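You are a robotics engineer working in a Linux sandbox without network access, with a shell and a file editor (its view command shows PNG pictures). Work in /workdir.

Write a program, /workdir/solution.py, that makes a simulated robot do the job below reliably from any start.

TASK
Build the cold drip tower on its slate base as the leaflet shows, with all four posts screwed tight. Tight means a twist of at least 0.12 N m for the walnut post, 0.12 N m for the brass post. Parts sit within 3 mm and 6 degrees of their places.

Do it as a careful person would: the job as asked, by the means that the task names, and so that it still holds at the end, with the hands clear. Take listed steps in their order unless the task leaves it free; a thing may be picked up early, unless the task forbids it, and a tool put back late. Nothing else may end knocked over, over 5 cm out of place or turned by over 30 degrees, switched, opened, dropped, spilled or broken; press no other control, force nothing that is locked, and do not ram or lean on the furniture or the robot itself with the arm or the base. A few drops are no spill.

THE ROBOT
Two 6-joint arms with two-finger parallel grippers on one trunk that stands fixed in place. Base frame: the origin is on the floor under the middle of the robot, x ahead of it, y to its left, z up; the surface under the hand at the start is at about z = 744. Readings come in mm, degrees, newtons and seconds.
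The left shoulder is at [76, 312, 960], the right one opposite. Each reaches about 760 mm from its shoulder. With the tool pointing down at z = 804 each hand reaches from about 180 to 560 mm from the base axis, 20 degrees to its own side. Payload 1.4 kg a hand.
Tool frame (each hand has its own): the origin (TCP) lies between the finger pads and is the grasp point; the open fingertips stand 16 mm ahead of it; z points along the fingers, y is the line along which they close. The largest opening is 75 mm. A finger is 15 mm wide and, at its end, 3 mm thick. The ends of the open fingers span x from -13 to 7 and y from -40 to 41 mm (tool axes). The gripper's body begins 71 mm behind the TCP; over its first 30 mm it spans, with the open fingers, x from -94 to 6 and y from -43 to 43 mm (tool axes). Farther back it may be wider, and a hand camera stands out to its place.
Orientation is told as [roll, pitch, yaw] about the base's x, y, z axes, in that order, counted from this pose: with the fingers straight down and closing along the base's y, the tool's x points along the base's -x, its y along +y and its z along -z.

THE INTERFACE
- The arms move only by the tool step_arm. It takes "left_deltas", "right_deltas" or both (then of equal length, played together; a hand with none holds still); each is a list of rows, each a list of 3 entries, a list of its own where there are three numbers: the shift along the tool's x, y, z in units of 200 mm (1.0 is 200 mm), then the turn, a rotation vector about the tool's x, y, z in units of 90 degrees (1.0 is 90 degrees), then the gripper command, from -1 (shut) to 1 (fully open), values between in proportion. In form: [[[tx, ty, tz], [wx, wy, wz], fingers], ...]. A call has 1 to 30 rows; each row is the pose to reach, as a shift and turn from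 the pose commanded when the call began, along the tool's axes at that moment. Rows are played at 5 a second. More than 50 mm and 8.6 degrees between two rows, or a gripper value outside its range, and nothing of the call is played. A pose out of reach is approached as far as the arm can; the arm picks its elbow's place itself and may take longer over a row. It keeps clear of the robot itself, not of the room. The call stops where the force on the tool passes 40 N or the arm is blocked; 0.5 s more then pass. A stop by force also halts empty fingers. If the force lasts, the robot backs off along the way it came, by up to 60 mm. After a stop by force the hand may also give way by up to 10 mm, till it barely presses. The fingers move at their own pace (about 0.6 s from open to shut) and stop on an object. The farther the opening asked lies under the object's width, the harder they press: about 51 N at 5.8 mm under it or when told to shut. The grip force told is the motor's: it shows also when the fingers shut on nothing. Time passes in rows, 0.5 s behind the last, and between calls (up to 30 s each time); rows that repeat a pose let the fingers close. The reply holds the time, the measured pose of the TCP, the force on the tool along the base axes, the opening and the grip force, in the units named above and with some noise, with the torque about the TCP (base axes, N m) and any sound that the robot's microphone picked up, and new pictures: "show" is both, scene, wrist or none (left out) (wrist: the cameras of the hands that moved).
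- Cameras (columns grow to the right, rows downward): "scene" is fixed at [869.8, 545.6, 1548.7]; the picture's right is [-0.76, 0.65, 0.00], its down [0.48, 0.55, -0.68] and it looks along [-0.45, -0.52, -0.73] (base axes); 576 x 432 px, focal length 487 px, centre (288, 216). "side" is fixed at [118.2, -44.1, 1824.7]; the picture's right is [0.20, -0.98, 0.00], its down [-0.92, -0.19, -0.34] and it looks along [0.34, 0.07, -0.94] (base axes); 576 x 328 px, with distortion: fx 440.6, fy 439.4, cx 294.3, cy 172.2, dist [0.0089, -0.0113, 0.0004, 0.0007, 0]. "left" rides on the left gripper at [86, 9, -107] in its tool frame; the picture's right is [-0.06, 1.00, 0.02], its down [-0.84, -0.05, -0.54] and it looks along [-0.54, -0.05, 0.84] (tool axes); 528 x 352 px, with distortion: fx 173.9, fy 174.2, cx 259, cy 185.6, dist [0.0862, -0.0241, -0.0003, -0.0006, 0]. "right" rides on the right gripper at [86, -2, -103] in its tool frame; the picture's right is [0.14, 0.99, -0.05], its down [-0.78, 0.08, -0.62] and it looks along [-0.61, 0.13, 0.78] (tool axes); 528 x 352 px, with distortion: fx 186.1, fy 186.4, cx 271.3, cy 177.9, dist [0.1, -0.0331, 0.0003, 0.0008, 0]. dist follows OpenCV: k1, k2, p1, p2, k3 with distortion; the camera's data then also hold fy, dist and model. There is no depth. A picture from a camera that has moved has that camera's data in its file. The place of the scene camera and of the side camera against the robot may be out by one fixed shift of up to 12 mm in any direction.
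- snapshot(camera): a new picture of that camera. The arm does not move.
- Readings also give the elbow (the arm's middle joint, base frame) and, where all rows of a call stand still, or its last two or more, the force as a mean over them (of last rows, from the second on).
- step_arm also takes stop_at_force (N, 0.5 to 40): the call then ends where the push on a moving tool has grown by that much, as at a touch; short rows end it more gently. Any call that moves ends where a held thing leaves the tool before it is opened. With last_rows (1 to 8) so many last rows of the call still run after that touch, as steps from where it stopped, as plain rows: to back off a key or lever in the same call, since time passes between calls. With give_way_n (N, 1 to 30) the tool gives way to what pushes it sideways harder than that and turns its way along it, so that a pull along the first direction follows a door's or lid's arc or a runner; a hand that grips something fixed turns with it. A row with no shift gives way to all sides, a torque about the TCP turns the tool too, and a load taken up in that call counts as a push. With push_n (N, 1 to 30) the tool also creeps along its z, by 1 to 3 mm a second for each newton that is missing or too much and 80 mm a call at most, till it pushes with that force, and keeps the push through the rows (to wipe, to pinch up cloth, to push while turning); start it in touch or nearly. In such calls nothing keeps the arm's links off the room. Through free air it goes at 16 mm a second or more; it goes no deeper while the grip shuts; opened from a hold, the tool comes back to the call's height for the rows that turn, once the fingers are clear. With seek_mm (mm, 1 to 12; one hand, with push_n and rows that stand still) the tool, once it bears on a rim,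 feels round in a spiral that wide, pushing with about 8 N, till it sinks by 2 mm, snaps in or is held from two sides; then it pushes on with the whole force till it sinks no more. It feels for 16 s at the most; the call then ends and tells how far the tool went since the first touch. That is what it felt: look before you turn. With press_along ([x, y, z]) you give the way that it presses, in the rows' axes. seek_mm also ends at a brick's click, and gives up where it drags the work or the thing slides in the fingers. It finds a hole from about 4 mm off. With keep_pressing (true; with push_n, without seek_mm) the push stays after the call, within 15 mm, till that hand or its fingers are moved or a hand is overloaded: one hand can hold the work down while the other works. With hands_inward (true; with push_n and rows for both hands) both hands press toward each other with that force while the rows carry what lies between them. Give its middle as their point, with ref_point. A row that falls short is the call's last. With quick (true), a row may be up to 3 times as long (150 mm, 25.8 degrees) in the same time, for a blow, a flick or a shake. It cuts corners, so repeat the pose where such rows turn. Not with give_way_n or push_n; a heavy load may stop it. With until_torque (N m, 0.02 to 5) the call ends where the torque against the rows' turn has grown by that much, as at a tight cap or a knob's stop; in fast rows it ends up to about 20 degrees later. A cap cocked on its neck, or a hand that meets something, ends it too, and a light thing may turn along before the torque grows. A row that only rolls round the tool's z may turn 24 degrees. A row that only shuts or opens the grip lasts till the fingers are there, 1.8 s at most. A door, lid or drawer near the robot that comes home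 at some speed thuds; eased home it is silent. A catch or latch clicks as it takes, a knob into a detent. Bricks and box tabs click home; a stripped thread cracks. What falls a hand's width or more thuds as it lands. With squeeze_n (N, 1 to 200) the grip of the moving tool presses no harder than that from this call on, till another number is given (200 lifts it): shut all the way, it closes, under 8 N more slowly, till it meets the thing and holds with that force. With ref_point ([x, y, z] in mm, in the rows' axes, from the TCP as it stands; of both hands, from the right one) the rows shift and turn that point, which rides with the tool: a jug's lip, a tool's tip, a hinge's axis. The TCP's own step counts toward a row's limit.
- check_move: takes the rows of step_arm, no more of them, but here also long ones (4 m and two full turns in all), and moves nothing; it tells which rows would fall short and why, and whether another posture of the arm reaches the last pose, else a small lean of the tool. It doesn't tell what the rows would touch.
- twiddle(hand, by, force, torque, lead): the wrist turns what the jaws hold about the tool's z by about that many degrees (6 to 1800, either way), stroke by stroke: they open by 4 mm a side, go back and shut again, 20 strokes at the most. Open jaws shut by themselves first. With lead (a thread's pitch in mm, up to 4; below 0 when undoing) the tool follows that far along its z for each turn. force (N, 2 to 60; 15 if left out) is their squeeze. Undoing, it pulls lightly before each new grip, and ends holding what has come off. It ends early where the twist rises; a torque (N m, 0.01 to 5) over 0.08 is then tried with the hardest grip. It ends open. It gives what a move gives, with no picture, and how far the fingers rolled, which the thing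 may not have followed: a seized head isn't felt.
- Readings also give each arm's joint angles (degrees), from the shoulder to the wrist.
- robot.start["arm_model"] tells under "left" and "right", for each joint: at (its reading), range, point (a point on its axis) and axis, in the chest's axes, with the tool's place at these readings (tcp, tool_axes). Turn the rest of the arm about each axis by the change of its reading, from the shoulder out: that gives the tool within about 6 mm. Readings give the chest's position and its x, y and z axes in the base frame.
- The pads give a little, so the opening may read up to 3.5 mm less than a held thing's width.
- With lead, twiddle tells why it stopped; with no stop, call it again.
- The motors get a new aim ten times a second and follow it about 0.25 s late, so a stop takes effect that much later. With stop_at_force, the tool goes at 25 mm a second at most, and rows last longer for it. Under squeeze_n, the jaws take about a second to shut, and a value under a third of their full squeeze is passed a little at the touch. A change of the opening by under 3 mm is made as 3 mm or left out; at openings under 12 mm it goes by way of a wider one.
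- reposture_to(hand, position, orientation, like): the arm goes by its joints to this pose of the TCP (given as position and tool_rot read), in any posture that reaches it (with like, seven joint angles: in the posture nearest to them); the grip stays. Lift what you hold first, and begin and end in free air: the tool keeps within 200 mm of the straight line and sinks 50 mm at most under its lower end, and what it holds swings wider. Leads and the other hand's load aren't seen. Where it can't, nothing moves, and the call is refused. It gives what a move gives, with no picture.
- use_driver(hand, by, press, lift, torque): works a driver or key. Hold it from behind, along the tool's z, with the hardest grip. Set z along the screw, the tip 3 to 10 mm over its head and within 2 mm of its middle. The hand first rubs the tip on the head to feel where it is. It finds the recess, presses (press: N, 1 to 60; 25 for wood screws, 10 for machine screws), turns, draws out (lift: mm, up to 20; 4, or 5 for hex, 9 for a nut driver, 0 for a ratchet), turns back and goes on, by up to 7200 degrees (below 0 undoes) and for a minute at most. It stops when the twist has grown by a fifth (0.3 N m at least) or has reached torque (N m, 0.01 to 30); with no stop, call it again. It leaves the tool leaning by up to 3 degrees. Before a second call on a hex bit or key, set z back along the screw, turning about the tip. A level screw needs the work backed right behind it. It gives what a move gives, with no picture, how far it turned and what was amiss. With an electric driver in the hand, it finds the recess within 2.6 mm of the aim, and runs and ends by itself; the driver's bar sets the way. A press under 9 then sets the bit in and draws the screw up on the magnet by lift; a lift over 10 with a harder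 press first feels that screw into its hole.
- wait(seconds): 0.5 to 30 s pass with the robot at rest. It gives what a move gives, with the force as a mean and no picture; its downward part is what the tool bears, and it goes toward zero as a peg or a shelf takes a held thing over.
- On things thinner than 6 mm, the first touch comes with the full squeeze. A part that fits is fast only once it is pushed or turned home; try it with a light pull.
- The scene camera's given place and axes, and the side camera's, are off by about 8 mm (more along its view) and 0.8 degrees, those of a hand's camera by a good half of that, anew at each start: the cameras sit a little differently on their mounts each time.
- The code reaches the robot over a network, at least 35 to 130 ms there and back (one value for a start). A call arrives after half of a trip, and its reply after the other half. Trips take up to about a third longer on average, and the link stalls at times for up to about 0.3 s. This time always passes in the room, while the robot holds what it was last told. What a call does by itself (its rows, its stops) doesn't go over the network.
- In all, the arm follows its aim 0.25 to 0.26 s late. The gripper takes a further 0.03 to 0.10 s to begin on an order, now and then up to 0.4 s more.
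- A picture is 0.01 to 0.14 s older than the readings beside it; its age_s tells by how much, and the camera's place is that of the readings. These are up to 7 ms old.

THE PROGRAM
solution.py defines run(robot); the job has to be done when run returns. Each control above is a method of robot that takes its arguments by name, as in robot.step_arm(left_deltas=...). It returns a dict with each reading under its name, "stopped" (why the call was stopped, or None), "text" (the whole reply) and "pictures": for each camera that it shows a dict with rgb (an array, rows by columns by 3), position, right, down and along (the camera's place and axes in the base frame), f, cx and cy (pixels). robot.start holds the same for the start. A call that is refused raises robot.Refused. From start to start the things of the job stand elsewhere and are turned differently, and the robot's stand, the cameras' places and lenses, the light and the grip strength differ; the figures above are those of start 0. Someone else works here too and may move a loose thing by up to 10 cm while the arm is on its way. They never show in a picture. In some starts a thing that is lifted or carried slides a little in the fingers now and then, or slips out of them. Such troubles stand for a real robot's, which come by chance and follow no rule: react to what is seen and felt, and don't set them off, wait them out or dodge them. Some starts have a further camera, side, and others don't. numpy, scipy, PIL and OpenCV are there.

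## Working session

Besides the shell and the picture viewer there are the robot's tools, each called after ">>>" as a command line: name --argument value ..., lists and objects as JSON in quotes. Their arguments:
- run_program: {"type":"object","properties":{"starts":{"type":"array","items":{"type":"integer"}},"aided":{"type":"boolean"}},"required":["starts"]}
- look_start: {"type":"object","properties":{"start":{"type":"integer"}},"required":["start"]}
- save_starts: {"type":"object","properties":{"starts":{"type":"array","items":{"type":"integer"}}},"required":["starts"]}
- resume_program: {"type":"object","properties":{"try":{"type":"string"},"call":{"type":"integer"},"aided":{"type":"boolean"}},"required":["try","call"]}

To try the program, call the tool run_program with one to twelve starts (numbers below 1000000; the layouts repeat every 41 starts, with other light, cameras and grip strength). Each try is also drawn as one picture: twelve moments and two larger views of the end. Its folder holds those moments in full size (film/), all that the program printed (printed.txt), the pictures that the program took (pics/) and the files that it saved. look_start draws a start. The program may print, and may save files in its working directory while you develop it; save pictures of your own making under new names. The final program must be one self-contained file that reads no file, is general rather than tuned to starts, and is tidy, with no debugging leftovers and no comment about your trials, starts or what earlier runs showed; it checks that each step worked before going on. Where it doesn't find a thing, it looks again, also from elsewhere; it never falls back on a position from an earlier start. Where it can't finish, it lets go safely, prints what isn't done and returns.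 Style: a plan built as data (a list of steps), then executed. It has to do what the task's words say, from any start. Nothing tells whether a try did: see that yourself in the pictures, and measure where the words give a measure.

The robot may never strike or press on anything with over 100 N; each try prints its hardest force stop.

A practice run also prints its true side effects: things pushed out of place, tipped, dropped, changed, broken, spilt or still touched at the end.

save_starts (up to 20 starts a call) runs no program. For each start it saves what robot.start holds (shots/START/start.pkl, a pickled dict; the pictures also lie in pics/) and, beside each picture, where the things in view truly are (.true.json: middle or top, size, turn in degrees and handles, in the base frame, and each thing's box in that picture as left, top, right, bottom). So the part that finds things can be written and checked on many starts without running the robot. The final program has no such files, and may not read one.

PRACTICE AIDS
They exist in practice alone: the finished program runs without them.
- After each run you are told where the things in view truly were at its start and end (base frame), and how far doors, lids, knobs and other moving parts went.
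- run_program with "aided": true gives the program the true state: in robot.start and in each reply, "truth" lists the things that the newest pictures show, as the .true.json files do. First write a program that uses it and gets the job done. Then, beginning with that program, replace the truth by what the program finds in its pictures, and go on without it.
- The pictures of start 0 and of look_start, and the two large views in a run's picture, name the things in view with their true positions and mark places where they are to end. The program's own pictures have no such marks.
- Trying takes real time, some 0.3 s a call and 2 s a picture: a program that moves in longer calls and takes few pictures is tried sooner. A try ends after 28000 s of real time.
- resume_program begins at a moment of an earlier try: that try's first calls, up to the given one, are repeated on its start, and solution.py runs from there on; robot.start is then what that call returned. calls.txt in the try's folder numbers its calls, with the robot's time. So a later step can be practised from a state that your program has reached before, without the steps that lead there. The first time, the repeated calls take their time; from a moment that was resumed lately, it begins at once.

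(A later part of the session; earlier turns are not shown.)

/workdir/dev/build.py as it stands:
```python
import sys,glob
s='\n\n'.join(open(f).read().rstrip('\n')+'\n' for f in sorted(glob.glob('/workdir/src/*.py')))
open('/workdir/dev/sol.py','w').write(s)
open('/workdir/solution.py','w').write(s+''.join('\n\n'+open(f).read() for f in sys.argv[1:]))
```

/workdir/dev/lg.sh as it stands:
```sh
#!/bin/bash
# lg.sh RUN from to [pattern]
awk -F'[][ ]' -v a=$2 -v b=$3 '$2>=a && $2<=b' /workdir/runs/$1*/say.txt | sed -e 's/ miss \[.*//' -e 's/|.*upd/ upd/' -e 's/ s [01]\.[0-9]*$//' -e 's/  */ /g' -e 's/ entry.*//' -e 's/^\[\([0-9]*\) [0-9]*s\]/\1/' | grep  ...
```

View /workdir/runs/030_start423/film.png

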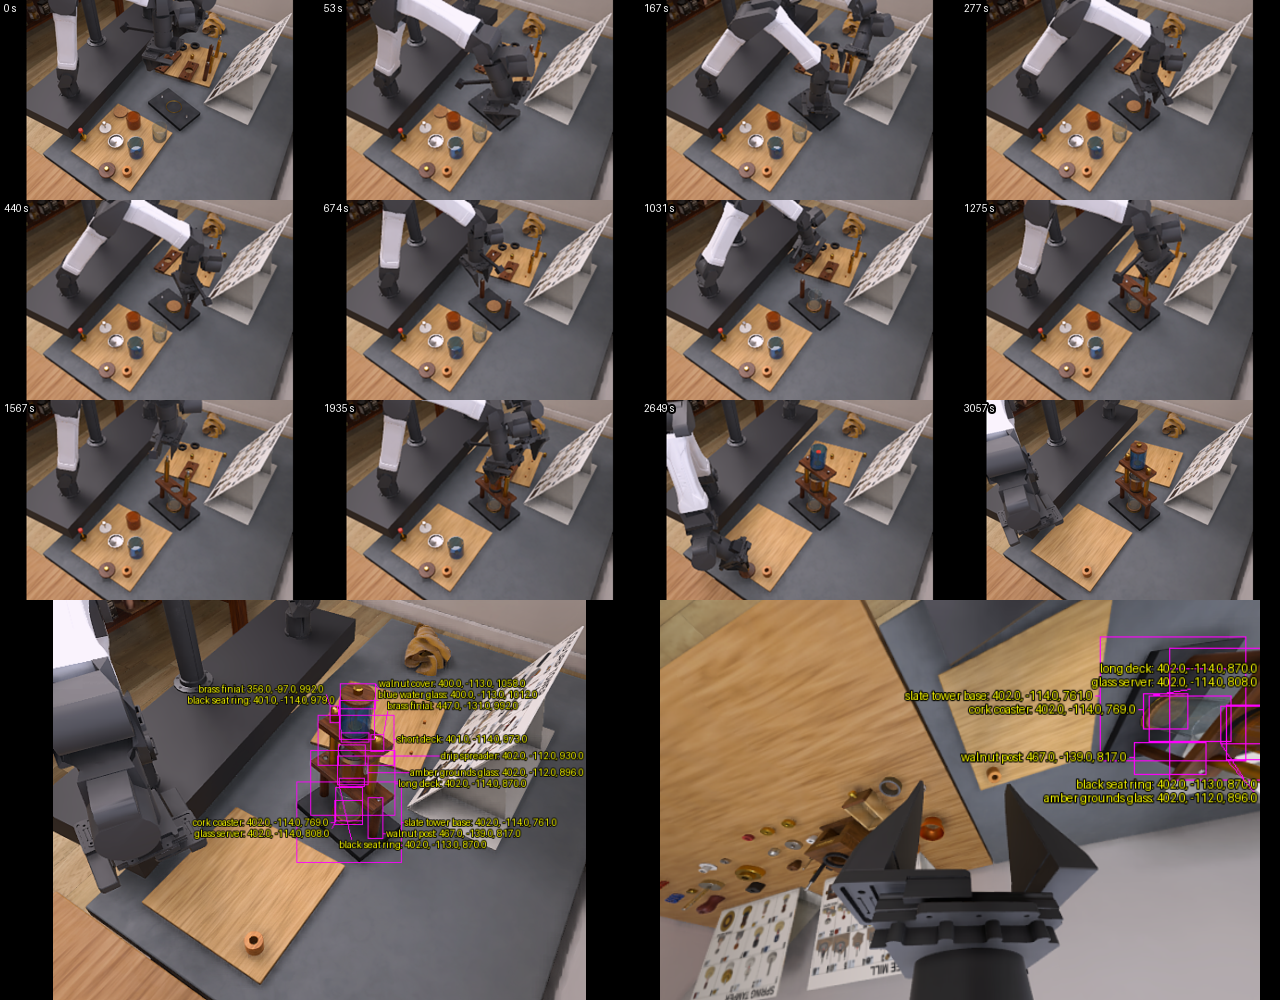

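```bash
cd /workdir; python3 dev/build.py; wc solution.py; python3 -m pyflakes solution.py 2>&1 | head; grep -n -i -E "truth|open\(|pickle|debug|TODO|print\(|imwrite|start [0-9]|trial|earlier run|/workdir|os\." solution.py; python3 - <<'E'
import ast,re,collections
s=open('/workdir/solution.py').read(); t=ast.parse(s)
words=collections.Counter(re.findall(r'\w+',s))
for n in ast.walk(t):
    if isinstance(n,(ast.FunctionDef,ast.ClassDef)) and words[n.name]<2: print('unused def',n.name)
    if isinstance(n,ast.Name) and isinstance(n.ctx,ast.Store) and words[n.id]<2: print('unused name',n.id)
    if isinstance(n,ast.Attribute) and isinstance(n.ctx,ast.Store) and words[n.attr]<2: print('unused attr',n.attr)
    if isinstance(n,ast.alias) and words[n.asname or n.name]<2: print('unused import',n.name)
    if isinstance(n,ast.FunctionDef):
        loads={x.id for x in ast.walk(n) if isinstance(x,ast.Name) and isinstance(x.ctx,ast.Load)}
        st={x.id for x in ast.walk(n) if isinstance(x,ast.Name) and isinstance(x.ctx,ast.Store)}|{a.arg for a in n.args.args}
        if st-loads-{'_','self'}: print(n.name,st-loads-{'_','self'})
print(max(map(len,s.splitlines())))
E
grep -n "#" solution.py | cut -c1-170; sed -n 1,40p solution.py
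```

```text
  2775  16271 142969 solution.py
python3.13: No module named pyflakes
2762:                print(f"While clearing the hands: {failure}.")
2773:        print(f"Stopped, because {failure}. Not done: {', '.join(step.name for step in steps)}.")
131
18:# ---------------------------------------------------------------- geometry
122:# -------------------------------------------------------------- kinematics
205:# ------------------------------------------------------------------ shapes
412:# Brightness, redness and yellowness against the table's grey: the spread, then the usual shades.
466:# The three ridges of the finger on +y, from its root to its tip.
534:# ---------------------------------------------------------------- pictures
727:# ------------------------------------------------------------- world model
731:# Dark, shiny or clear parts between the fingers tell their distance from that hand's camera only within so many mm.
1138:# ----------------------------------------------------------------- finding
1598:# ------------------------------------------------------------------ motion
1600:# Of each joint: degrees of friction, bare and per N m of load, of give per N m, and of droop.
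1788:# ---------------------------------------------------------------- planning
2118:# -------------------------------------------------------------------- plan
2158:# ----------------------------------------------------------------- looking
2160:# Places in free air from which the left hand surveys the table: x, y, z, azimuth and tilt.
2352:# ---------------------------------------------------------------- building
"""Builds the cold drip tower on its slate base.

The hand cameras calibrate the arms and locate the parts by fitting shape models
to edges. PLAN lists the leaflet's steps; each is carried out and then checked.
Lengths are in mm, angles in degrees, poses are 4 x 4 matrices in the base frame.
"""
import re
from contextlib import suppress
from copy import copy
from dataclasses import dataclass
from itertools import combinations, product

import cv2
import numpy as np
from scipy.spatial import cKDTree
from scipy.spatial.transform import Rotation

# ---------------------------------------------------------------- geometry

RAD = np.pi / 180
EX, EY, EZ = np.eye(3)


class Failed(Exception):
    """An action did not have the result it was meant to have."""


class Missed(Failed):
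    """The pictures do not show a thing where it is believed to be."""

    def __init__(self, thing):
        super().__init__(f"the {thing.shape.name} is not seen where it should be")
        self.thing = thing


def norm(v):
    return np.sqrt(np.sum(np.square(v), axis=-1))


def unit(v):
```

```bash
cd /workdir; bash dev/lg.sh 030_start419 330 420 'follow|grip|FAIL|MISFIT|DONE|EXAM' | cut -c1-130 | tail -50; bash dev/lg.sh 030_start464 1520 1620 'plan|MISFIT|feel|lower|DONE' | cut -c1-130
```

```text
330 grip r 0 {'squeeze_n': 42} -> 18.2 38.9
332 follow r 3 [ 0.6 -0.7 -0.6 -0. 0.2 0.1] tz 0.11
334 grip r 0 {'squeeze_n': 17} -> 18.2 17.3
338 follow r 26 [ 0.9 0.1 -0.2 0.3 -0.1 0.4] tz 0.12
344 follow r 28 [ 1.2 -0.8 0.2 -0.3 0.1 -0.3] tz -0.08
347 grip r 0 {'squeeze_n': 42} -> 18.2 38.8
349 follow r 3 [ 0.3 -0.3 -0.7 0.1 0.2 0.3] tz 0.15
351 grip r 0 {'squeeze_n': 17} -> 18.2 17.2
355 follow r 26 [ 0.6 0.6 -0.4 0.1 -0.1 1.4] tz 0.16
361 follow r 28 [ 1.8 -1.9 -0.6 -0.3 0.1 -0.7] tz -0.07
364 grip r 0 {'squeeze_n': 42} -> 18.2 40.9
366 follow r 3 [ 0.3 -0.4 -1. 0.3 0.5 1.4] tz 0.32
370 follow r 2 [-0.4 -0.9 0.1 -0.2 0.1 -0.7] tz -0.07
373 grip r 0 {'squeeze_n': np.int64(42)} -> 18.2 41.7
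375 follow r 3 [ 0.4 -0.7 -0.7 0.1 0.5 1.1] tz 0.29
379 follow r 2 [-0.4 -0.5 0.1 -0. -0.1 -0.6] tz -0.06
381 follow r 7 [-0.5 0.8 2.2 0.3 0. 0.2] tz -0.06
382 EXAMINE walnut_post
388 MISFIT walnut_post free [2.1 0.2 3. ] askew 0.3
388 FAILED the first walnut post did not come tight in carry_out>screw
397 follow r 8 [-1.1 1.9 2.5 0.2 -0.1 0.4] tz -0.08
399 follow r 3 [ 0.6 0.2 1.9 0.2 -0.1 0.3] tz 0.12
401 follow r 3 [-1.4 1.2 -0.6 -0.1 0.2 -0.1] tz -0.12
403 follow r 3 [ 0.2 0. 1.9 0.3 -0.2 -0. ] tz 0.09
405 follow r 3 [-0.3 2.4 0.2 0. 0.1 -0.3] tz -0.11
407 follow r 3 [ 1.4 0.1 2.4 0.1 -0.2 -0.1] tz 0.1
409 follow r 3 [-0.5 1.7 -0.9 0. -0. -0.4] tz -0.04
412 grip r 0 {'squeeze_n': 42} -> 18.2 38.9
414 follow r 3 [-0.3 0.3 0.3 0.1 0.5 1.5] tz 0.32
418 follow r 2 [ 0.2 0.7 -0.5 -0.2 0.1 -0.2] tz -0.1
1520 MISFIT blue_glass free [0.3 0.3 0.4] askew 0.4
1520 DONE blue glass 73 s
1520 plan drip_nozzle [ 194. -403. 755.] lean 1 right tilt 6 grip 0 merit -36.2 RELAY
1525 plan drip_nozzle [ 193. -403. 755.] lean 0 right tilt 0 grip 0 merit -37.8 RELAY
1561 MISFIT drip_nozzle held [ 0.2 0.5 32.2] askew 0.4
1563 feel r 7.0 1.0 [ 0.5 0.9 1. 0.1 -0.1 0.2] 14.3
1565 MISFIT drip_nozzle held [ 1.9 0.3 20.6] askew 1.7
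1567 lower r 20 2 [ 0.2 -0. 1.8 0.1 0.1 0.1] 14.3
1569 MISFIT drip_nozzle held [ 0.2 -0.5 0.9] askew 0.4
1575 plan drip_nozzle [ 396. -435. 755.] lean 1 right tilt 36 grip 0 merit -11.8 
1582 plan drip_nozzle [ 395. -434. 755.] lean 1 right tilt 36 grip 0 merit -11.7 
```

>>> run_program --starts '[502,504,508,512,515,517,521,526,529,531]'

```text
start 502: the program ran to its end; ended at 2830 s after 2013 calls; force stops 0; side effects: none; picture: runs/031_start502/film.png
truly, at the start (base frame, mm): slate tower base middle [461.0, -69.0, 761.0], turned -95.0 degrees; cork coaster middle [328.0, -239.0, 760.0], turned 111.0 degrees; glass server middle [521.0, -272.0, 788.0], turned 16.0 degrees; long deck middle [530.0, 155.0, 757.0], turned -83.0 degrees; short deck middle [272.0, 26.0, 757.0], turned -99.0 degrees; black seat ring middle [252.0, 252.0, 763.0], turned 180.0 degrees; brass finial middle [338.0, 288.0, 768.0], turned 132.0 degrees; black seat ring middle [380.0, 321.0, 763.0], turned -115.0 degrees; brass finial middle [490.0, 339.0, 758.0], turned -21.0 degrees; amber grounds glass middle [395.0, -269.0, 786.0], turned -173.0 degrees; white filter middle [342.0, -344.0, 775.0], turned -146.0 degrees; drip spreader middle [444.0, -327.0, 763.0], turned -65.0 degrees; blue water glass middle [492.0, -217.0, 793.0], turned -168.0 degrees; drip nozzle middle [288.0, -425.0, 783.0], turned -176.0 degrees; walnut cover middle [476.0, -413.0, 768.0], turned -118.0 degrees; walnut post middle [476.0, 244.0, 805.0], turned -69.0 degrees
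truly, at the end (base frame, mm): slate tower base middle [460.0, -68.0, 761.0], turned -97.0 degrees; cork coaster middle [460.0, -68.0, 769.0], turned 74.0 degrees; glass server middle [460.0, -69.0, 806.0], turned 88.0 degrees; long deck middle [459.0, -69.0, 864.0], turned -97.0 degrees; short deck middle [459.0, -69.0, 963.0], turned -97.0 degrees; black seat ring middle [459.0, -69.0, 865.0], turned 82.0 degrees; brass finial middle [453.0, -115.0, 980.0], turned 96.0 degrees; black seat ring middle [459.0, -69.0, 969.0], turned 155.0 degrees; brass finial middle [465.0, -23.0, 980.0], turned -98.0 degrees; amber grounds glass middle [460.0, -70.0, 890.0], turned -107.0 degrees; white filter middle [460.0, -70.0, 895.0], turned -150.0 degrees; drip spreader middle [460.0, -69.0, 922.0], turned 20.0 degrees; blue water glass middle [458.0, -69.0, 1000.0], turned -147.0 degrees; drip nozzle middle [458.0, -69.0, 992.0], turned -170.0 degrees; walnut cover middle [459.0, -69.0, 1043.0], turned -64.0 degrees; walnut post middle [468.0, -2.0, 815.0], turned -33.0 degrees

start 504: the program ran to its end; ended at 2635 s after 1835 calls; force stops 0; side effects: none; picture: runs/031_start504/film.png
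truly, at the start (base frame, mm): slate tower base middle [394.0, -76.0, 751.0], turned -15.0 degrees; cork coaster middle [312.0, -226.0, 750.0], turned -25.0 degrees; glass server middle [524.0, -227.0, 781.0], turned -155.0 degrees; long deck middle [330.0, 144.0, 757.0], turned -97.0 degrees; short deck middle [442.0, 128.0, 752.0], turned -50.0 degrees; black seat ring middle [336.0, 377.0, 744.0], turned -115.0 degrees; brass finial middle [396.0, 276.0, 759.0], turned -119.0 degrees; black seat ring middle [469.0, 315.0, 754.0], turned 82.0 degrees; brass finial middle [419.0, 245.0, 759.0], turned 91.0 degrees; amber grounds glass middle [390.0, -240.0, 779.0], turned 138.0 degrees; white filter middle [289.0, -321.0, 766.0], turned 37.0 degrees; drip spreader middle [396.0, -309.0, 753.0], turned -106.0 degrees; blue water glass middle [475.0, -336.0, 786.0], turned 101.0 degrees; drip nozzle middle [406.0, -407.0, 785.0], turned 150.0 degrees; walnut cover middle [274.0, -394.0, 759.0], turned 172.0 degrees; walnut post middle [507.0, 244.0, 800.0], turned 174.0 degrees
truly, at the end (base frame, mm): slate tower base middle [393.0, -76.0, 751.0], turned -16.0 degrees; cork coaster middle [394.0, -76.0, 760.0], turned 19.0 degrees; glass server middle [393.0, -76.0, 800.0], turned -131.0 degrees; long deck middle [393.0, -75.0, 865.0], turned 164.0 degrees; short deck middle [393.0, -76.0, 972.0], turned -16.0 degrees; black seat ring middle [392.0, -76.0, 978.0], turned 134.0 degrees; brass finial middle [345.0, -62.0, 991.0], turned -116.0 degrees; black seat ring middle [393.0, -74.0, 865.0], turned 15.0 degrees; brass finial middle [442.0, -89.0, 991.0], turned 161.0 degrees; amber grounds glass middle [394.0, -74.0, 892.0], turned 126.0 degrees; white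 filter middle [394.0, -74.0, 898.0], turned 46.0 degrees; drip spreader middle [395.0, -74.0, 927.0], turned -83.0 degrees; blue water glass middle [392.0, -76.0, 1013.0], turned 135.0 degrees; drip nozzle middle [392.0, -76.0, 1004.0], turned -156.0 degrees; walnut cover middle [392.0, -75.0, 1060.0], turned -64.0 degrees; walnut post middle [463.0, -95.0, 810.0], turned -178.0 degrees

start 508: the program ran to its end; ended at 2765 s after 1983 calls; force stops 0; side effects: none; picture: runs/031_start508/film.png
truly, at the start (base frame, mm): slate tower base middle [541.0, 116.0, 761.0], turned 49.0 degrees; cork coaster middle [410.0, -46.0, 760.0], turned 174.0 degrees; glass server middle [562.0, -58.0, 789.0], turned 113.0 degrees; long deck middle [357.0, 348.0, 767.0], turned 84.0 degrees; short deck middle [445.0, 322.0, 762.0], turned -87.0 degrees; black seat ring middle [310.0, 527.0, 754.0], turned -85.0 degrees; brass finial middle [510.0, 486.0, 768.0], turned -81.0 degrees; black seat ring middle [448.0, 488.0, 763.0], turned -67.0 degrees; brass finial middle [573.0, 525.0, 759.0], turned 72.0 degrees; amber grounds glass middle [475.0, -60.0, 787.0], turned 48.0 degrees; white filter middle [395.0, -151.0, 775.0], turned 123.0 degrees; drip spreader middle [502.0, -125.0, 763.0], turned -99.0 degrees; blue water glass middle [635.0, -136.0, 784.0], turned 154.0 degrees; drip nozzle middle [625.0, -272.0, 783.0], turned 144.0 degrees; walnut cover middle [471.0, -236.0, 768.0], turned -115.0 degrees; walnut post middle [529.0, 298.0, 806.0], turned -67.0 degrees
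truly, at the end (base frame, mm): slate tower base middle [539.0, 117.0, 761.0], turned 50.0 degrees; cork coaster middle [539.0, 118.0, 769.0], turned -166.0 degrees; glass server middle [538.0, 119.0, 806.0], turned 110.0 degrees; long deck middle [539.0, 117.0, 866.0], turned 50.0 degrees; short deck middle [539.0, 117.0, 966.0], turned 50.0 degrees; black seat ring middle [539.0, 116.0, 971.0], turned -160.0 degrees; brass finial middle [569.0, 153.0, 983.0], turned -161.0 degrees; black seat ring middle [539.0, 117.0, 866.0], turned -119.0 degrees; brass finial middle [509.0, 81.0, 983.0], turned 44.0 degrees; amber grounds glass middle [540.0, 118.0, 892.0], turned 121.0 degrees; white filter middle [540.0, 118.0, 897.0], turned 156.0 degrees; drip spreader middle [541.0, 117.0, 924.0], turned -28.0 degrees; blue water glass middle [539.0, 115.0, 1003.0], turned -174.0 degrees; drip nozzle middle [539.0, 115.0, 995.0], turned 176.0 degrees; walnut cover middle [539.0, 115.0, 1047.0], turned -77.0 degrees; walnut post middle [496.0, 66.0, 816.0], turned -23.0 degrees

start 512: the program ran to its end; ended at 2880 s after 2042 calls; force stops 0; side effects: none; picture: runs/031_start512/film.png
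truly, at the start (base frame, mm): slate tower base middle [465.0, 15.0, 763.0], turned -67.0 degrees; cork coaster middle [289.0, -162.0, 762.0], turned -158.0 degrees; glass server middle [475.0, -169.0, 794.0], turned -128.0 degrees; long deck middle [305.0, 110.0, 766.0], turned -107.0 degrees; short deck middle [425.0, 203.0, 763.0], turned 155.0 degrees; black seat ring middle [328.0, 312.0, 766.0], turned -63.0 degrees; brass finial middle [487.0, 321.0, 771.0], turned -68.0 degrees; black seat ring middle [381.0, 406.0, 766.0], turned -21.0 degrees; brass finial middle [583.0, 345.0, 771.0], turned -25.0 degrees; amber grounds glass middle [403.0, -159.0, 792.0], turned -141.0 degrees; white filter middle [287.0, -250.0, 779.0], turned -141.0 degrees; drip spreader middle [359.0, -295.0, 765.0], turned 143.0 degrees; blue water glass middle [446.0, -265.0, 799.0], turned 164.0 degrees; drip nozzle middle [515.0, -377.0, 798.0], turned -129.0 degrees; walnut cover middle [262.0, -329.0, 771.0], turned 134.0 degrees; walnut post middle [525.0, 391.0, 814.0], turned -162.0 degrees
truly, at the end (base frame, mm): slate tower base middle [464.0, 15.0, 763.0], turned -67.0 degrees; cork coaster middle [465.0, 15.0, 772.0], turned -167.0 degrees; glass server middle [465.0, 15.0, 814.0], turned -25.0 degrees; long deck middle [464.0, 15.0, 882.0], turned -68.0 degrees; short deck middle [464.0, 15.0, 994.0], turned 112.0 degrees; black seat ring middle [463.0, 16.0, 1001.0], turned -42.0 degrees; brass finial middle [485.0, -33.0, 1014.0], turned -73.0 degrees; black seat ring middle [464.0, 16.0, 882.0], turned -89.0 degrees; brass finial middle [444.0, 65.0, 1014.0], turned -72.0 degrees; amber grounds glass middle [464.0, 16.0, 911.0], turned -162.0 degrees; white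 filter middle [465.0, 18.0, 916.0], turned 171.0 degrees; drip spreader middle [464.0, 17.0, 947.0], turned 108.0 degrees; blue water glass middle [463.0, 17.0, 1037.0], turned -164.0 degrees; drip nozzle middle [463.0, 17.0, 1027.0], turned -72.0 degrees; walnut cover middle [463.0, 17.0, 1086.0], turned 115.0 degrees; walnut post middle [494.0, -55.0, 825.0], turned 126.0 degrees

start 515: the program ran to its end; ended at 2719 s after 1999 calls; force stops 0; side effects: none; picture: runs/031_start515/film.png
truly, at the start (base frame, mm): slate tower base middle [418.0, 79.0, 762.0], turned -106.0 degrees; cork coaster middle [331.0, -214.0, 761.0], turned 110.0 degrees; glass server middle [437.0, -103.0, 792.0], turned -41.0 degrees; long deck middle [285.0, 125.0, 763.0], turned -82.0 degrees; short deck middle [398.0, 261.0, 763.0], turned -122.0 degrees; black seat ring middle [236.0, 344.0, 756.0], turned -80.0 degrees; brass finial middle [412.0, 398.0, 770.0], turned 167.0 degrees; black seat ring middle [370.0, 463.0, 765.0], turned 163.0 degrees; brass finial middle [263.0, 448.0, 770.0], turned -42.0 degrees; amber grounds glass middle [467.0, -185.0, 790.0], turned 148.0 degrees; white filter middle [255.0, -178.0, 777.0], turned 130.0 degrees; drip spreader middle [251.0, -99.0, 764.0], turned -68.0 degrees; blue water glass middle [341.0, -116.0, 797.0], turned -75.0 degrees; drip nozzle middle [356.0, -274.0, 796.0], turned -101.0 degrees; walnut cover middle [242.0, -282.0, 770.0], turned 157.0 degrees; walnut post middle [473.0, 259.0, 811.0], turned 149.0 degrees
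truly, at the end (base frame, mm): slate tower base middle [418.0, 79.0, 762.0], turned -106.0 degrees; cork coaster middle [418.0, 79.0, 771.0], turned 73.0 degrees; glass server middle [418.0, 80.0, 811.0], turned -28.0 degrees; long deck middle [418.0, 79.0, 876.0], turned -106.0 degrees; short deck middle [418.0, 79.0, 984.0], turned 74.0 degrees; black seat ring middle [418.0, 79.0, 990.0], turned 157.0 degrees; brass finial middle [432.0, 128.0, 1003.0], turned 89.0 degrees; black seat ring middle [419.0, 79.0, 876.0], turned 82.0 degrees; brass finial middle [404.0, 30.0, 1003.0], turned -109.0 degrees; amber grounds glass middle [419.0, 80.0, 904.0], turned -154.0 degrees; white filter middle [419.0, 80.0, 909.0], turned 174.0 degrees; drip spreader middle [419.0, 79.0, 939.0], turned -84.0 degrees; blue water glass middle [417.0, 79.0, 1025.0], turned -42.0 degrees; drip nozzle middle [417.0, 78.0, 1015.0], turned -5.0 degrees; walnut cover middle [418.0, 79.0, 1072.0], turned 176.0 degrees; walnut post middle [398.0, 9.0, 822.0], turned 27.0 degrees

start 517: the program ran to its end; ended at 3022 s after 2268 calls; force stops 0; side effects: none; picture: runs/031_start517/film.png
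truly, at the start (base frame, mm): slate tower base middle [530.0, -49.0, 757.0], turned -7.0 degrees; cork coaster middle [391.0, -194.0, 756.0], turned -35.0 degrees; glass server middle [572.0, -225.0, 786.0], turned 48.0 degrees; long deck middle [364.0, 15.0, 753.0], turned 80.0 degrees; short deck middle [465.0, 180.0, 757.0], turned 94.0 degrees; black seat ring middle [363.0, -374.0, 759.0], turned 149.0 degrees; brass finial middle [322.0, 280.0, 754.0], turned -19.0 degrees; black seat ring middle [364.0, 269.0, 759.0], turned -155.0 degrees; brass finial middle [425.0, 299.0, 764.0], turned -119.0 degrees; amber grounds glass middle [483.0, -202.0, 784.0], turned 150.0 degrees; white filter middle [354.0, -267.0, 772.0], turned 44.0 degrees; drip spreader middle [467.0, -331.0, 759.0], turned -135.0 degrees; blue water glass middle [562.0, -299.0, 791.0], turned -171.0 degrees; drip nozzle middle [548.0, -362.0, 790.0], turned -81.0 degrees; walnut cover middle [351.0, 347.0, 764.0], turned -9.0 degrees; walnut post middle [558.0, 324.0, 805.0], turned 143.0 degrees
truly, at the end (base frame, mm): slate tower base middle [524.0, -57.0, 757.0], turned -16.0 degrees; cork coaster middle [525.0, -57.0, 766.0], turned -131.0 degrees; glass server middle [524.0, -56.0, 805.0], turned 102.0 degrees; long deck middle [524.0, -57.0, 868.0], turned -16.0 degrees; short deck middle [524.0, -57.0, 973.0], turned -16.0 degrees; black seat ring middle [524.0, -57.0, 868.0], turned 148.0 degrees; brass finial middle [476.0, -43.0, 992.0], turned -113.0 degrees; black seat ring middle [523.0, -58.0, 979.0], turned -135.0 degrees; brass finial middle [571.0, -71.0, 992.0], turned -86.0 degrees; amber grounds glass middle [525.0, -57.0, 895.0], turned 124.0 degrees; white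 filter middle [525.0, -57.0, 900.0], turned 100.0 degrees; drip spreader middle [526.0, -56.0, 929.0], turned -113.0 degrees; blue water glass middle [523.0, -58.0, 1013.0], turned -127.0 degrees; drip nozzle middle [524.0, -58.0, 1004.0], turned -50.0 degrees; walnut cover middle [524.0, -58.0, 1059.0], turned -106.0 degrees; walnut post middle [593.0, -77.0, 815.0], turned -135.0 degrees

start 521: the program ran to its end; ended at 2779 s after 1917 calls; force stops 0; side effects: none; picture: runs/031_start521/film.png
truly, at the start (base frame, mm): slate tower base middle [394.0, -23.0, 756.0], turned 49.0 degrees; cork coaster middle [328.0, -218.0, 755.0], turned -51.0 degrees; glass server middle [502.0, -184.0, 786.0], turned 55.0 degrees; long deck middle [349.0, 207.0, 762.0], turned 102.0 degrees; short deck middle [441.0, 180.0, 757.0], turned -82.0 degrees; black seat ring middle [321.0, 392.0, 755.0], turned 159.0 degrees; brass finial middle [271.0, 332.0, 753.0], turned -91.0 degrees; black seat ring middle [455.0, 367.0, 759.0], turned 46.0 degrees; brass finial middle [488.0, 275.0, 763.0], turned 47.0 degrees; amber grounds glass middle [413.0, -184.0, 784.0], turned 16.0 degrees; white filter middle [324.0, -318.0, 771.0], turned -150.0 degrees; drip spreader middle [397.0, -313.0, 758.0], turned -72.0 degrees; blue water glass middle [490.0, -323.0, 791.0], turned 151.0 degrees; drip nozzle middle [330.0, -404.0, 790.0], turned -26.0 degrees; walnut cover middle [417.0, -398.0, 764.0], turned -13.0 degrees; walnut post middle [504.0, 357.0, 805.0], turned 31.0 degrees
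truly, at the end (base frame, mm): slate tower base middle [393.0, -22.0, 756.0], turned 48.0 degrees; cork coaster middle [393.0, -22.0, 765.0], turned -62.0 degrees; glass server middle [392.0, -22.0, 805.0], turned 83.0 degrees; long deck middle [393.0, -22.0, 869.0], turned 48.0 degrees; short deck middle [393.0, -22.0, 977.0], turned -132.0 degrees; black seat ring middle [393.0, -22.0, 870.0], turned 36.0 degrees; brass finial middle [359.0, -60.0, 996.0], turned -164.0 degrees; black seat ring middle [392.0, -23.0, 983.0], turned 2.0 degrees; brass finial middle [426.0, 16.0, 996.0], turned -36.0 degrees; amber grounds glass middle [393.0, -22.0, 897.0], turned 51.0 degrees; white filter middle [393.0, -22.0, 903.0], turned -70.0 degrees; drip spreader middle [393.0, -22.0, 932.0], turned -30.0 degrees; blue water glass middle [392.0, -23.0, 1017.0], turned -169.0 degrees; drip nozzle middle [392.0, -23.0, 1008.0], turned 66.0 degrees; walnut cover middle [391.0, -22.0, 1065.0], turned 47.0 degrees; walnut post middle [441.0, 32.0, 815.0], turned 115.0 degrees

start 526: the program ran to its end; ended at 2642 s after 2011 calls; force stops 0; side effects: none; picture: runs/031_start526/film.png
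truly, at the start (base frame, mm): slate tower base middle [535.0, -10.0, 758.0], turned -99.0 degrees; cork coaster middle [592.0, 316.0, 757.0], turned -87.0 degrees; glass server middle [458.0, 156.0, 788.0], turned 77.0 degrees; long deck middle [338.0, -338.0, 764.0], turned 86.0 degrees; short deck middle [362.0, 23.0, 749.0], turned 87.0 degrees; black seat ring middle [351.0, 404.0, 757.0], turned 108.0 degrees; brass finial middle [452.0, -275.0, 766.0], turned -105.0 degrees; black seat ring middle [433.0, -211.0, 761.0], turned 71.0 degrees; brass finial middle [493.0, -233.0, 766.0], turned -12.0 degrees; amber grounds glass middle [565.0, 250.0, 786.0], turned -176.0 degrees; white filter middle [471.0, 359.0, 773.0], turned 26.0 degrees; drip spreader middle [470.0, 271.0, 760.0], turned 40.0 degrees; blue water glass middle [557.0, 154.0, 793.0], turned -64.0 degrees; drip nozzle middle [328.0, 167.0, 792.0], turned -133.0 degrees; walnut cover middle [350.0, 256.0, 766.0], turned -146.0 degrees; walnut post middle [546.0, -221.0, 806.0], turned -116.0 degrees
truly, at the end (base frame, mm): slate tower base middle [534.0, -9.0, 758.0], turned -99.0 degrees; cork coaster middle [535.0, -9.0, 767.0], turned -165.0 degrees; glass server middle [534.0, -9.0, 807.0], turned 73.0 degrees; long deck middle [535.0, -9.0, 870.0], turned -99.0 degrees; short deck middle [534.0, -9.0, 976.0], turned 81.0 degrees; black seat ring middle [535.0, -9.0, 982.0], turned -1.0 degrees; brass finial middle [527.0, -58.0, 995.0], turned -77.0 degrees; black seat ring middle [535.0, -8.0, 871.0], turned 83.0 degrees; brass finial middle [542.0, 40.0, 995.0], turned -3.0 degrees; amber grounds glass middle [535.0, -8.0, 898.0], turned -169.0 degrees; white filter middle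 [535.0, -8.0, 903.0], turned -12.0 degrees; drip spreader middle [535.0, -8.0, 932.0], turned 33.0 degrees; blue water glass middle [535.0, -8.0, 1016.0], turned -81.0 degrees; drip nozzle middle [535.0, -8.0, 1007.0], turned -161.0 degrees; walnut cover middle [535.0, -8.0, 1063.0], turned -178.0 degrees; walnut post middle [546.0, 62.0, 817.0], turned -98.0 degrees

start 529: the program ran to its end; ended at 2914 s after 2010 calls; force stops 0; side effects: none; picture: runs/031_start529/film.png
truly, at the start (base frame, mm): slate tower base middle [449.0, -154.0, 749.0], turned -4.0 degrees; cork coaster middle [334.0, -295.0, 748.0], turned -92.0 degrees; glass server middle [540.0, -349.0, 780.0], turned -63.0 degrees; long deck middle [326.0, 99.0, 756.0], turned 67.0 degrees; short deck middle [448.0, 42.0, 750.0], turned 125.0 degrees; black seat ring middle [339.0, 258.0, 752.0], turned -80.0 degrees; brass finial middle [445.0, 171.0, 757.0], turned -36.0 degrees; black seat ring middle [478.0, 261.0, 752.0], turned -42.0 degrees; brass finial middle [485.0, 198.0, 757.0], turned 168.0 degrees; amber grounds glass middle [508.0, -424.0, 777.0], turned 8.0 degrees; white filter middle [344.0, -405.0, 765.0], turned -1.0 degrees; drip spreader middle [424.0, -412.0, 751.0], turned -15.0 degrees; blue water glass middle [439.0, -337.0, 785.0], turned -28.0 degrees; drip nozzle middle [501.0, -543.0, 784.0], turned -22.0 degrees; walnut cover middle [297.0, -489.0, 757.0], turned 38.0 degrees; walnut post middle [529.0, 76.0, 799.0], turned -77.0 degrees
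truly, at the end (base frame, mm): slate tower base middle [449.0, -154.0, 749.0], turned -5.0 degrees; cork coaster middle [450.0, -153.0, 759.0], turned 153.0 degrees; glass server middle [449.0, -152.0, 799.0], turned -46.0 degrees; long deck middle [450.0, -153.0, 864.0], turned -5.0 degrees; short deck middle [449.0, -153.0, 973.0], turned -5.0 degrees; black seat ring middle [449.0, -153.0, 979.0], turned -178.0 degrees; brass finial middle [501.0, -158.0, 992.0], turned -130.0 degrees; black seat ring middle [451.0, -153.0, 864.0], turned -93.0 degrees; brass finial middle [399.0, -149.0, 992.0], turned 144.0 degrees; amber grounds glass middle [451.0, -152.0, 892.0], turned 25.0 degrees; white filter middle [451.0, -152.0, 898.0], turned 16.0 degrees; drip spreader middle [451.0, -152.0, 927.0], turned -41.0 degrees; blue water glass middle [449.0, -152.0, 1014.0], turned -11.0 degrees; walnut cover middle [449.0, -152.0, 1062.0], turned -169.0 degrees; walnut post middle [523.0, -160.0, 809.0], turned -67.0 degrees; brass post middle [501.0, -158.0, 928.0], turned 60.0 degrees

start 531: the program ran to its end; ended at 2720 s after 1893 calls; force stops 0; side effects: none; picture: runs/031_start531/film.png
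truly, at the start (base frame, mm): slate tower base middle [487.0, -22.0, 750.0], turned -100.0 degrees; cork coaster middle [330.0, -221.0, 749.0], turned 125.0 degrees; glass server middle [406.0, -183.0, 781.0], turned 37.0 degrees; long deck middle [321.0, 105.0, 755.0], turned 89.0 degrees; short deck middle [443.0, 176.0, 751.0], turned -95.0 degrees; black seat ring middle [358.0, 362.0, 753.0], turned -163.0 degrees; brass finial middle [517.0, 251.0, 758.0], turned -75.0 degrees; black seat ring middle [486.0, 371.0, 753.0], turned 119.0 degrees; brass finial middle [598.0, 370.0, 758.0], turned -95.0 degrees; amber grounds glass middle [521.0, -183.0, 779.0], turned -76.0 degrees; white filter middle [309.0, -301.0, 766.0], turned 61.0 degrees; drip spreader middle [410.0, -290.0, 752.0], turned -178.0 degrees; blue water glass middle [506.0, -321.0, 786.0], turned -141.0 degrees; drip nozzle middle [265.0, -367.0, 775.0], turned -61.0 degrees; walnut cover middle [479.0, -429.0, 758.0], turned 100.0 degrees; walnut post middle [533.0, 166.0, 800.0], turned 124.0 degrees
truly, at the end (base frame, mm): slate tower base middle [487.0, -23.0, 750.0], turned -101.0 degrees; cork coaster middle [488.0, -23.0, 759.0], turned 134.0 degrees; glass server middle [488.0, -23.0, 800.0], turned 44.0 degrees; long deck middle [487.0, -22.0, 866.0], turned 79.0 degrees; short deck middle [487.0, -23.0, 976.0], turned -101.0 degrees; black seat ring middle [487.0, -23.0, 983.0], turned 139.0 degrees; brass finial middle [477.0, -74.0, 996.0], turned -85.0 degrees; black seat ring middle [488.0, -23.0, 867.0], turned 50.0 degrees; brass finial middle [496.0, 28.0, 996.0], turned -156.0 degrees; amber grounds glass middle [488.0, -24.0, 895.0], turned -15.0 degrees; white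 filter middle [488.0, -24.0, 900.0], turned 2.0 degrees; drip spreader middle [488.0, -24.0, 930.0], turned -135.0 degrees; blue water glass middle [487.0, -24.0, 1018.0], turned -112.0 degrees; drip nozzle middle [488.0, -24.0, 1008.0], turned 48.0 degrees; walnut cover middle [488.0, -24.0, 1066.0], turned 147.0 degrees; walnut post middle [473.0, -96.0, 811.0], turned 128.0 degrees
```

```bash
cd /workdir; cp solution.py tmp/solution_031.py; wc -c runs/031*/printed.txt; cat runs/031_start512/printed.txt | head; ls runs/031_start529 runs/031_start529/film; ls runs/031_start529/pics | wc -l; echo ring; python3 dev/t72.py 'lower seat ring' 'black seat ring' 'long deck' '0[23][089]*'; echo amber; python3 dev/t72.py 'amber glass' 'amber grounds glass' 'long deck' '0[23][089]*'; echo filter; python3 dev/t72.py 'white filter' 'white filter' 'amber grounds glass' '0[23][089]*'; echo spreader; python3 dev/t72.py 'drip spreader' 'drip spreader' 'amber grounds glass' '0[23][089]*'
```

```text
0 runs/031_start502/printed.txt
0 runs/031_start504/printed.txt
0 runs/031_start508/printed.txt
0 runs/031_start512/printed.txt
0 runs/031_start515/printed.txt
0 runs/031_start517/printed.txt
0 runs/031_start521/printed.txt
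0 runs/031_start526/printed.txt
0 runs/031_start529/printed.txt
0 runs/031_start531/printed.txt
0 total
runs/031_start529:
calls.txt
film
film.png
pics
printed.txt
solution.py

runs/031_start529/film:
00_0s.png
01_51s.png
02_126s.png
03_272s.png
04_430s.png
05_673s.png
06_927s.png
07_1146s.png
08_1410s.png
09_1925s.png
10_2375s.png
11_2914s.png
916
ring
amber
0hover             36 [-0.01  0.15 -0.09  0.02 -1.02  0.53  0.    0.    0.  ] [0.34 0.34 0.57 0.5  1.09 0.96]
1felt              36 [ -0.07   0.17  -0.42   0.11  -0.68   0.2    0.39  -0.02 -14.53] [0.34 0.36 0.6  0.65 0.95 0.83]
2lowered           36 [ -0.1    0.12  -0.55   0.14  -0.89   0.14   0.07  -0.02 -20.04] [0.28 0.38 0.54 0.6  0.88 1.05]
3opened            36 [ -0.09   0.12  -0.52   0.12  -0.86   0.21   0.13   0.01 -19.91] [0.28 0.31 0.5  0.57 0.73 0.79]
4done              36 [ -0.09   0.12  -0.52   0.12  -0.86   0.21 -19.62  -3.66  25.23] [0.28 0.31 0.5  0.57 0.73 0.79]
5white filter      36 [  0.1   -0.01   0.35   0.11   0.43   0.16 -23.06  -4.44  34.13] [0.36 0.37 0.53 0.82 0.98 1.27]
6drip spreader     35 [  0.08   0.    -0.09   0.1   -0.26   0.18 -17.42   4.81  52.03] [0.34 0.37 0.56 0.87 0.98 1.2 ]
7short deck        35 [  0.03  -0.06  -0.06   0.05  -0.17   0.14 -33.06 -12.66 113.83] [0.28 0.34 0.54 0.84 0.88 1.13]
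8upper seat ring   35 [  0.03  -0.06  -0.06   0.05  -0.18   0.12 -68.06 -40.5  104.1 ] [0.28 0.34 0.54 0.84 0.87 1.15]
filter
0hover             36 [-0.84  0.42 -0.42  0.28 -0.83  0.6   0.    0.    0.  ] [0.83 1.07 0.84 0.57 1.29 1.2 ]
1felt              36 [ -0.55   0.49  -0.23   0.22  -0.57   0.49   0.11   0.2  -11.98] [0.9  0.99 0.7  0.55 1.08 1.06]
2lowered           36 [  1.19   0.22   0.78   0.12   1.26   0.2    1.77  -0.25 -55.15] [1.34 0.69 0.73 0.48 1.2  0.81]
3opened            36 [  0.92   0.26   0.63   0.1    1.11   0.28   2.    -0.33 -54.15] [1.15 0.72 0.65 0.53 1.1  0.77]
4done              36 [  0.91   0.29   0.64   0.12   1.1    0.3  -17.84  -5.48  -5.68] [1.15 0.74 0.64 0.5  1.1  0.78]
5drip spreader     35 [  0.26   0.13   0.3    0.17   0.33   0.07 -36.7  -13.22   9.72] [1.15 1.04 0.76 0.63 1.09 1.03]
6short deck        35 [  0.27   0.05   0.27   0.1    0.35  -0.01 -50.58 -11.15  69.61] [1.02 0.99 0.74 0.61 0.98 0.97]
7upper seat ring   35 [  0.25   0.05   0.27   0.1    0.35  -0.01 -68.41 -48.03  61.05] [1.04 0.99 0.74 0.61 0.98 0.97]
8blue glass        35 [  0.26   0.03   0.25   0.09   0.35  -0.01 -40.93   4.63  89.49] [1.06 0.95 0.76 0.62 0.98 0.97]
spreader
0hover             35 [ 0.43  0.15  0.34  0.1   0.49 -0.08  0.    0.    0.  ] [1.   1.19 0.5  0.84 1.71 1.15]
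1felt              35 [ -0.26   0.12  -0.05   0.1    0.21   0.09  -0.33   0.27 -12.51] [1.04 1.15 0.64 0.81 1.15 1.32]
2lowered           35 [ -0.26   0.12  -0.05   0.1    0.21   0.09  -0.33   0.27 -12.51] [1.04 1.15 0.64 0.81 1.15 1.32]
3opened            35 [ -0.26   0.12  -0.05   0.1    0.18   0.05  -0.35   0.32 -12.44] [1.04 1.15 0.64 0.81 1.13 1.33]
4done              35 [ -0.26   0.12  -0.05   0.1    0.18   0.05 -18.71  -4.16  35.19] [1.04 1.15 0.64 0.81 1.13 1.33]
5short deck        35 [ -0.21   0.13  -0.05   0.07   0.15   0.1  -52.75 -27.69  96.88] [0.9  1.11 0.64 0.76 0.99 1.28]
6upper seat ring   35 [ -0.23   0.11  -0.05   0.07   0.14   0.07 -80.68 -53.98  88.68] [0.88 1.13 0.64 0.76 0.96 1.24]
7blue glass        35 [ -0.2    0.1   -0.08   0.07   0.15   0.08 -32.82  -5.95 115.83] [0.89 1.11 0.66 0.76 0.91 1.26]
8drip nozzle       34 [ -0.25   0.04  -0.09   0.05   0.15   0.01 -42.45   2.86 126.26] [0.89 1.07 0.67 0.76 0.95 1.22]
```

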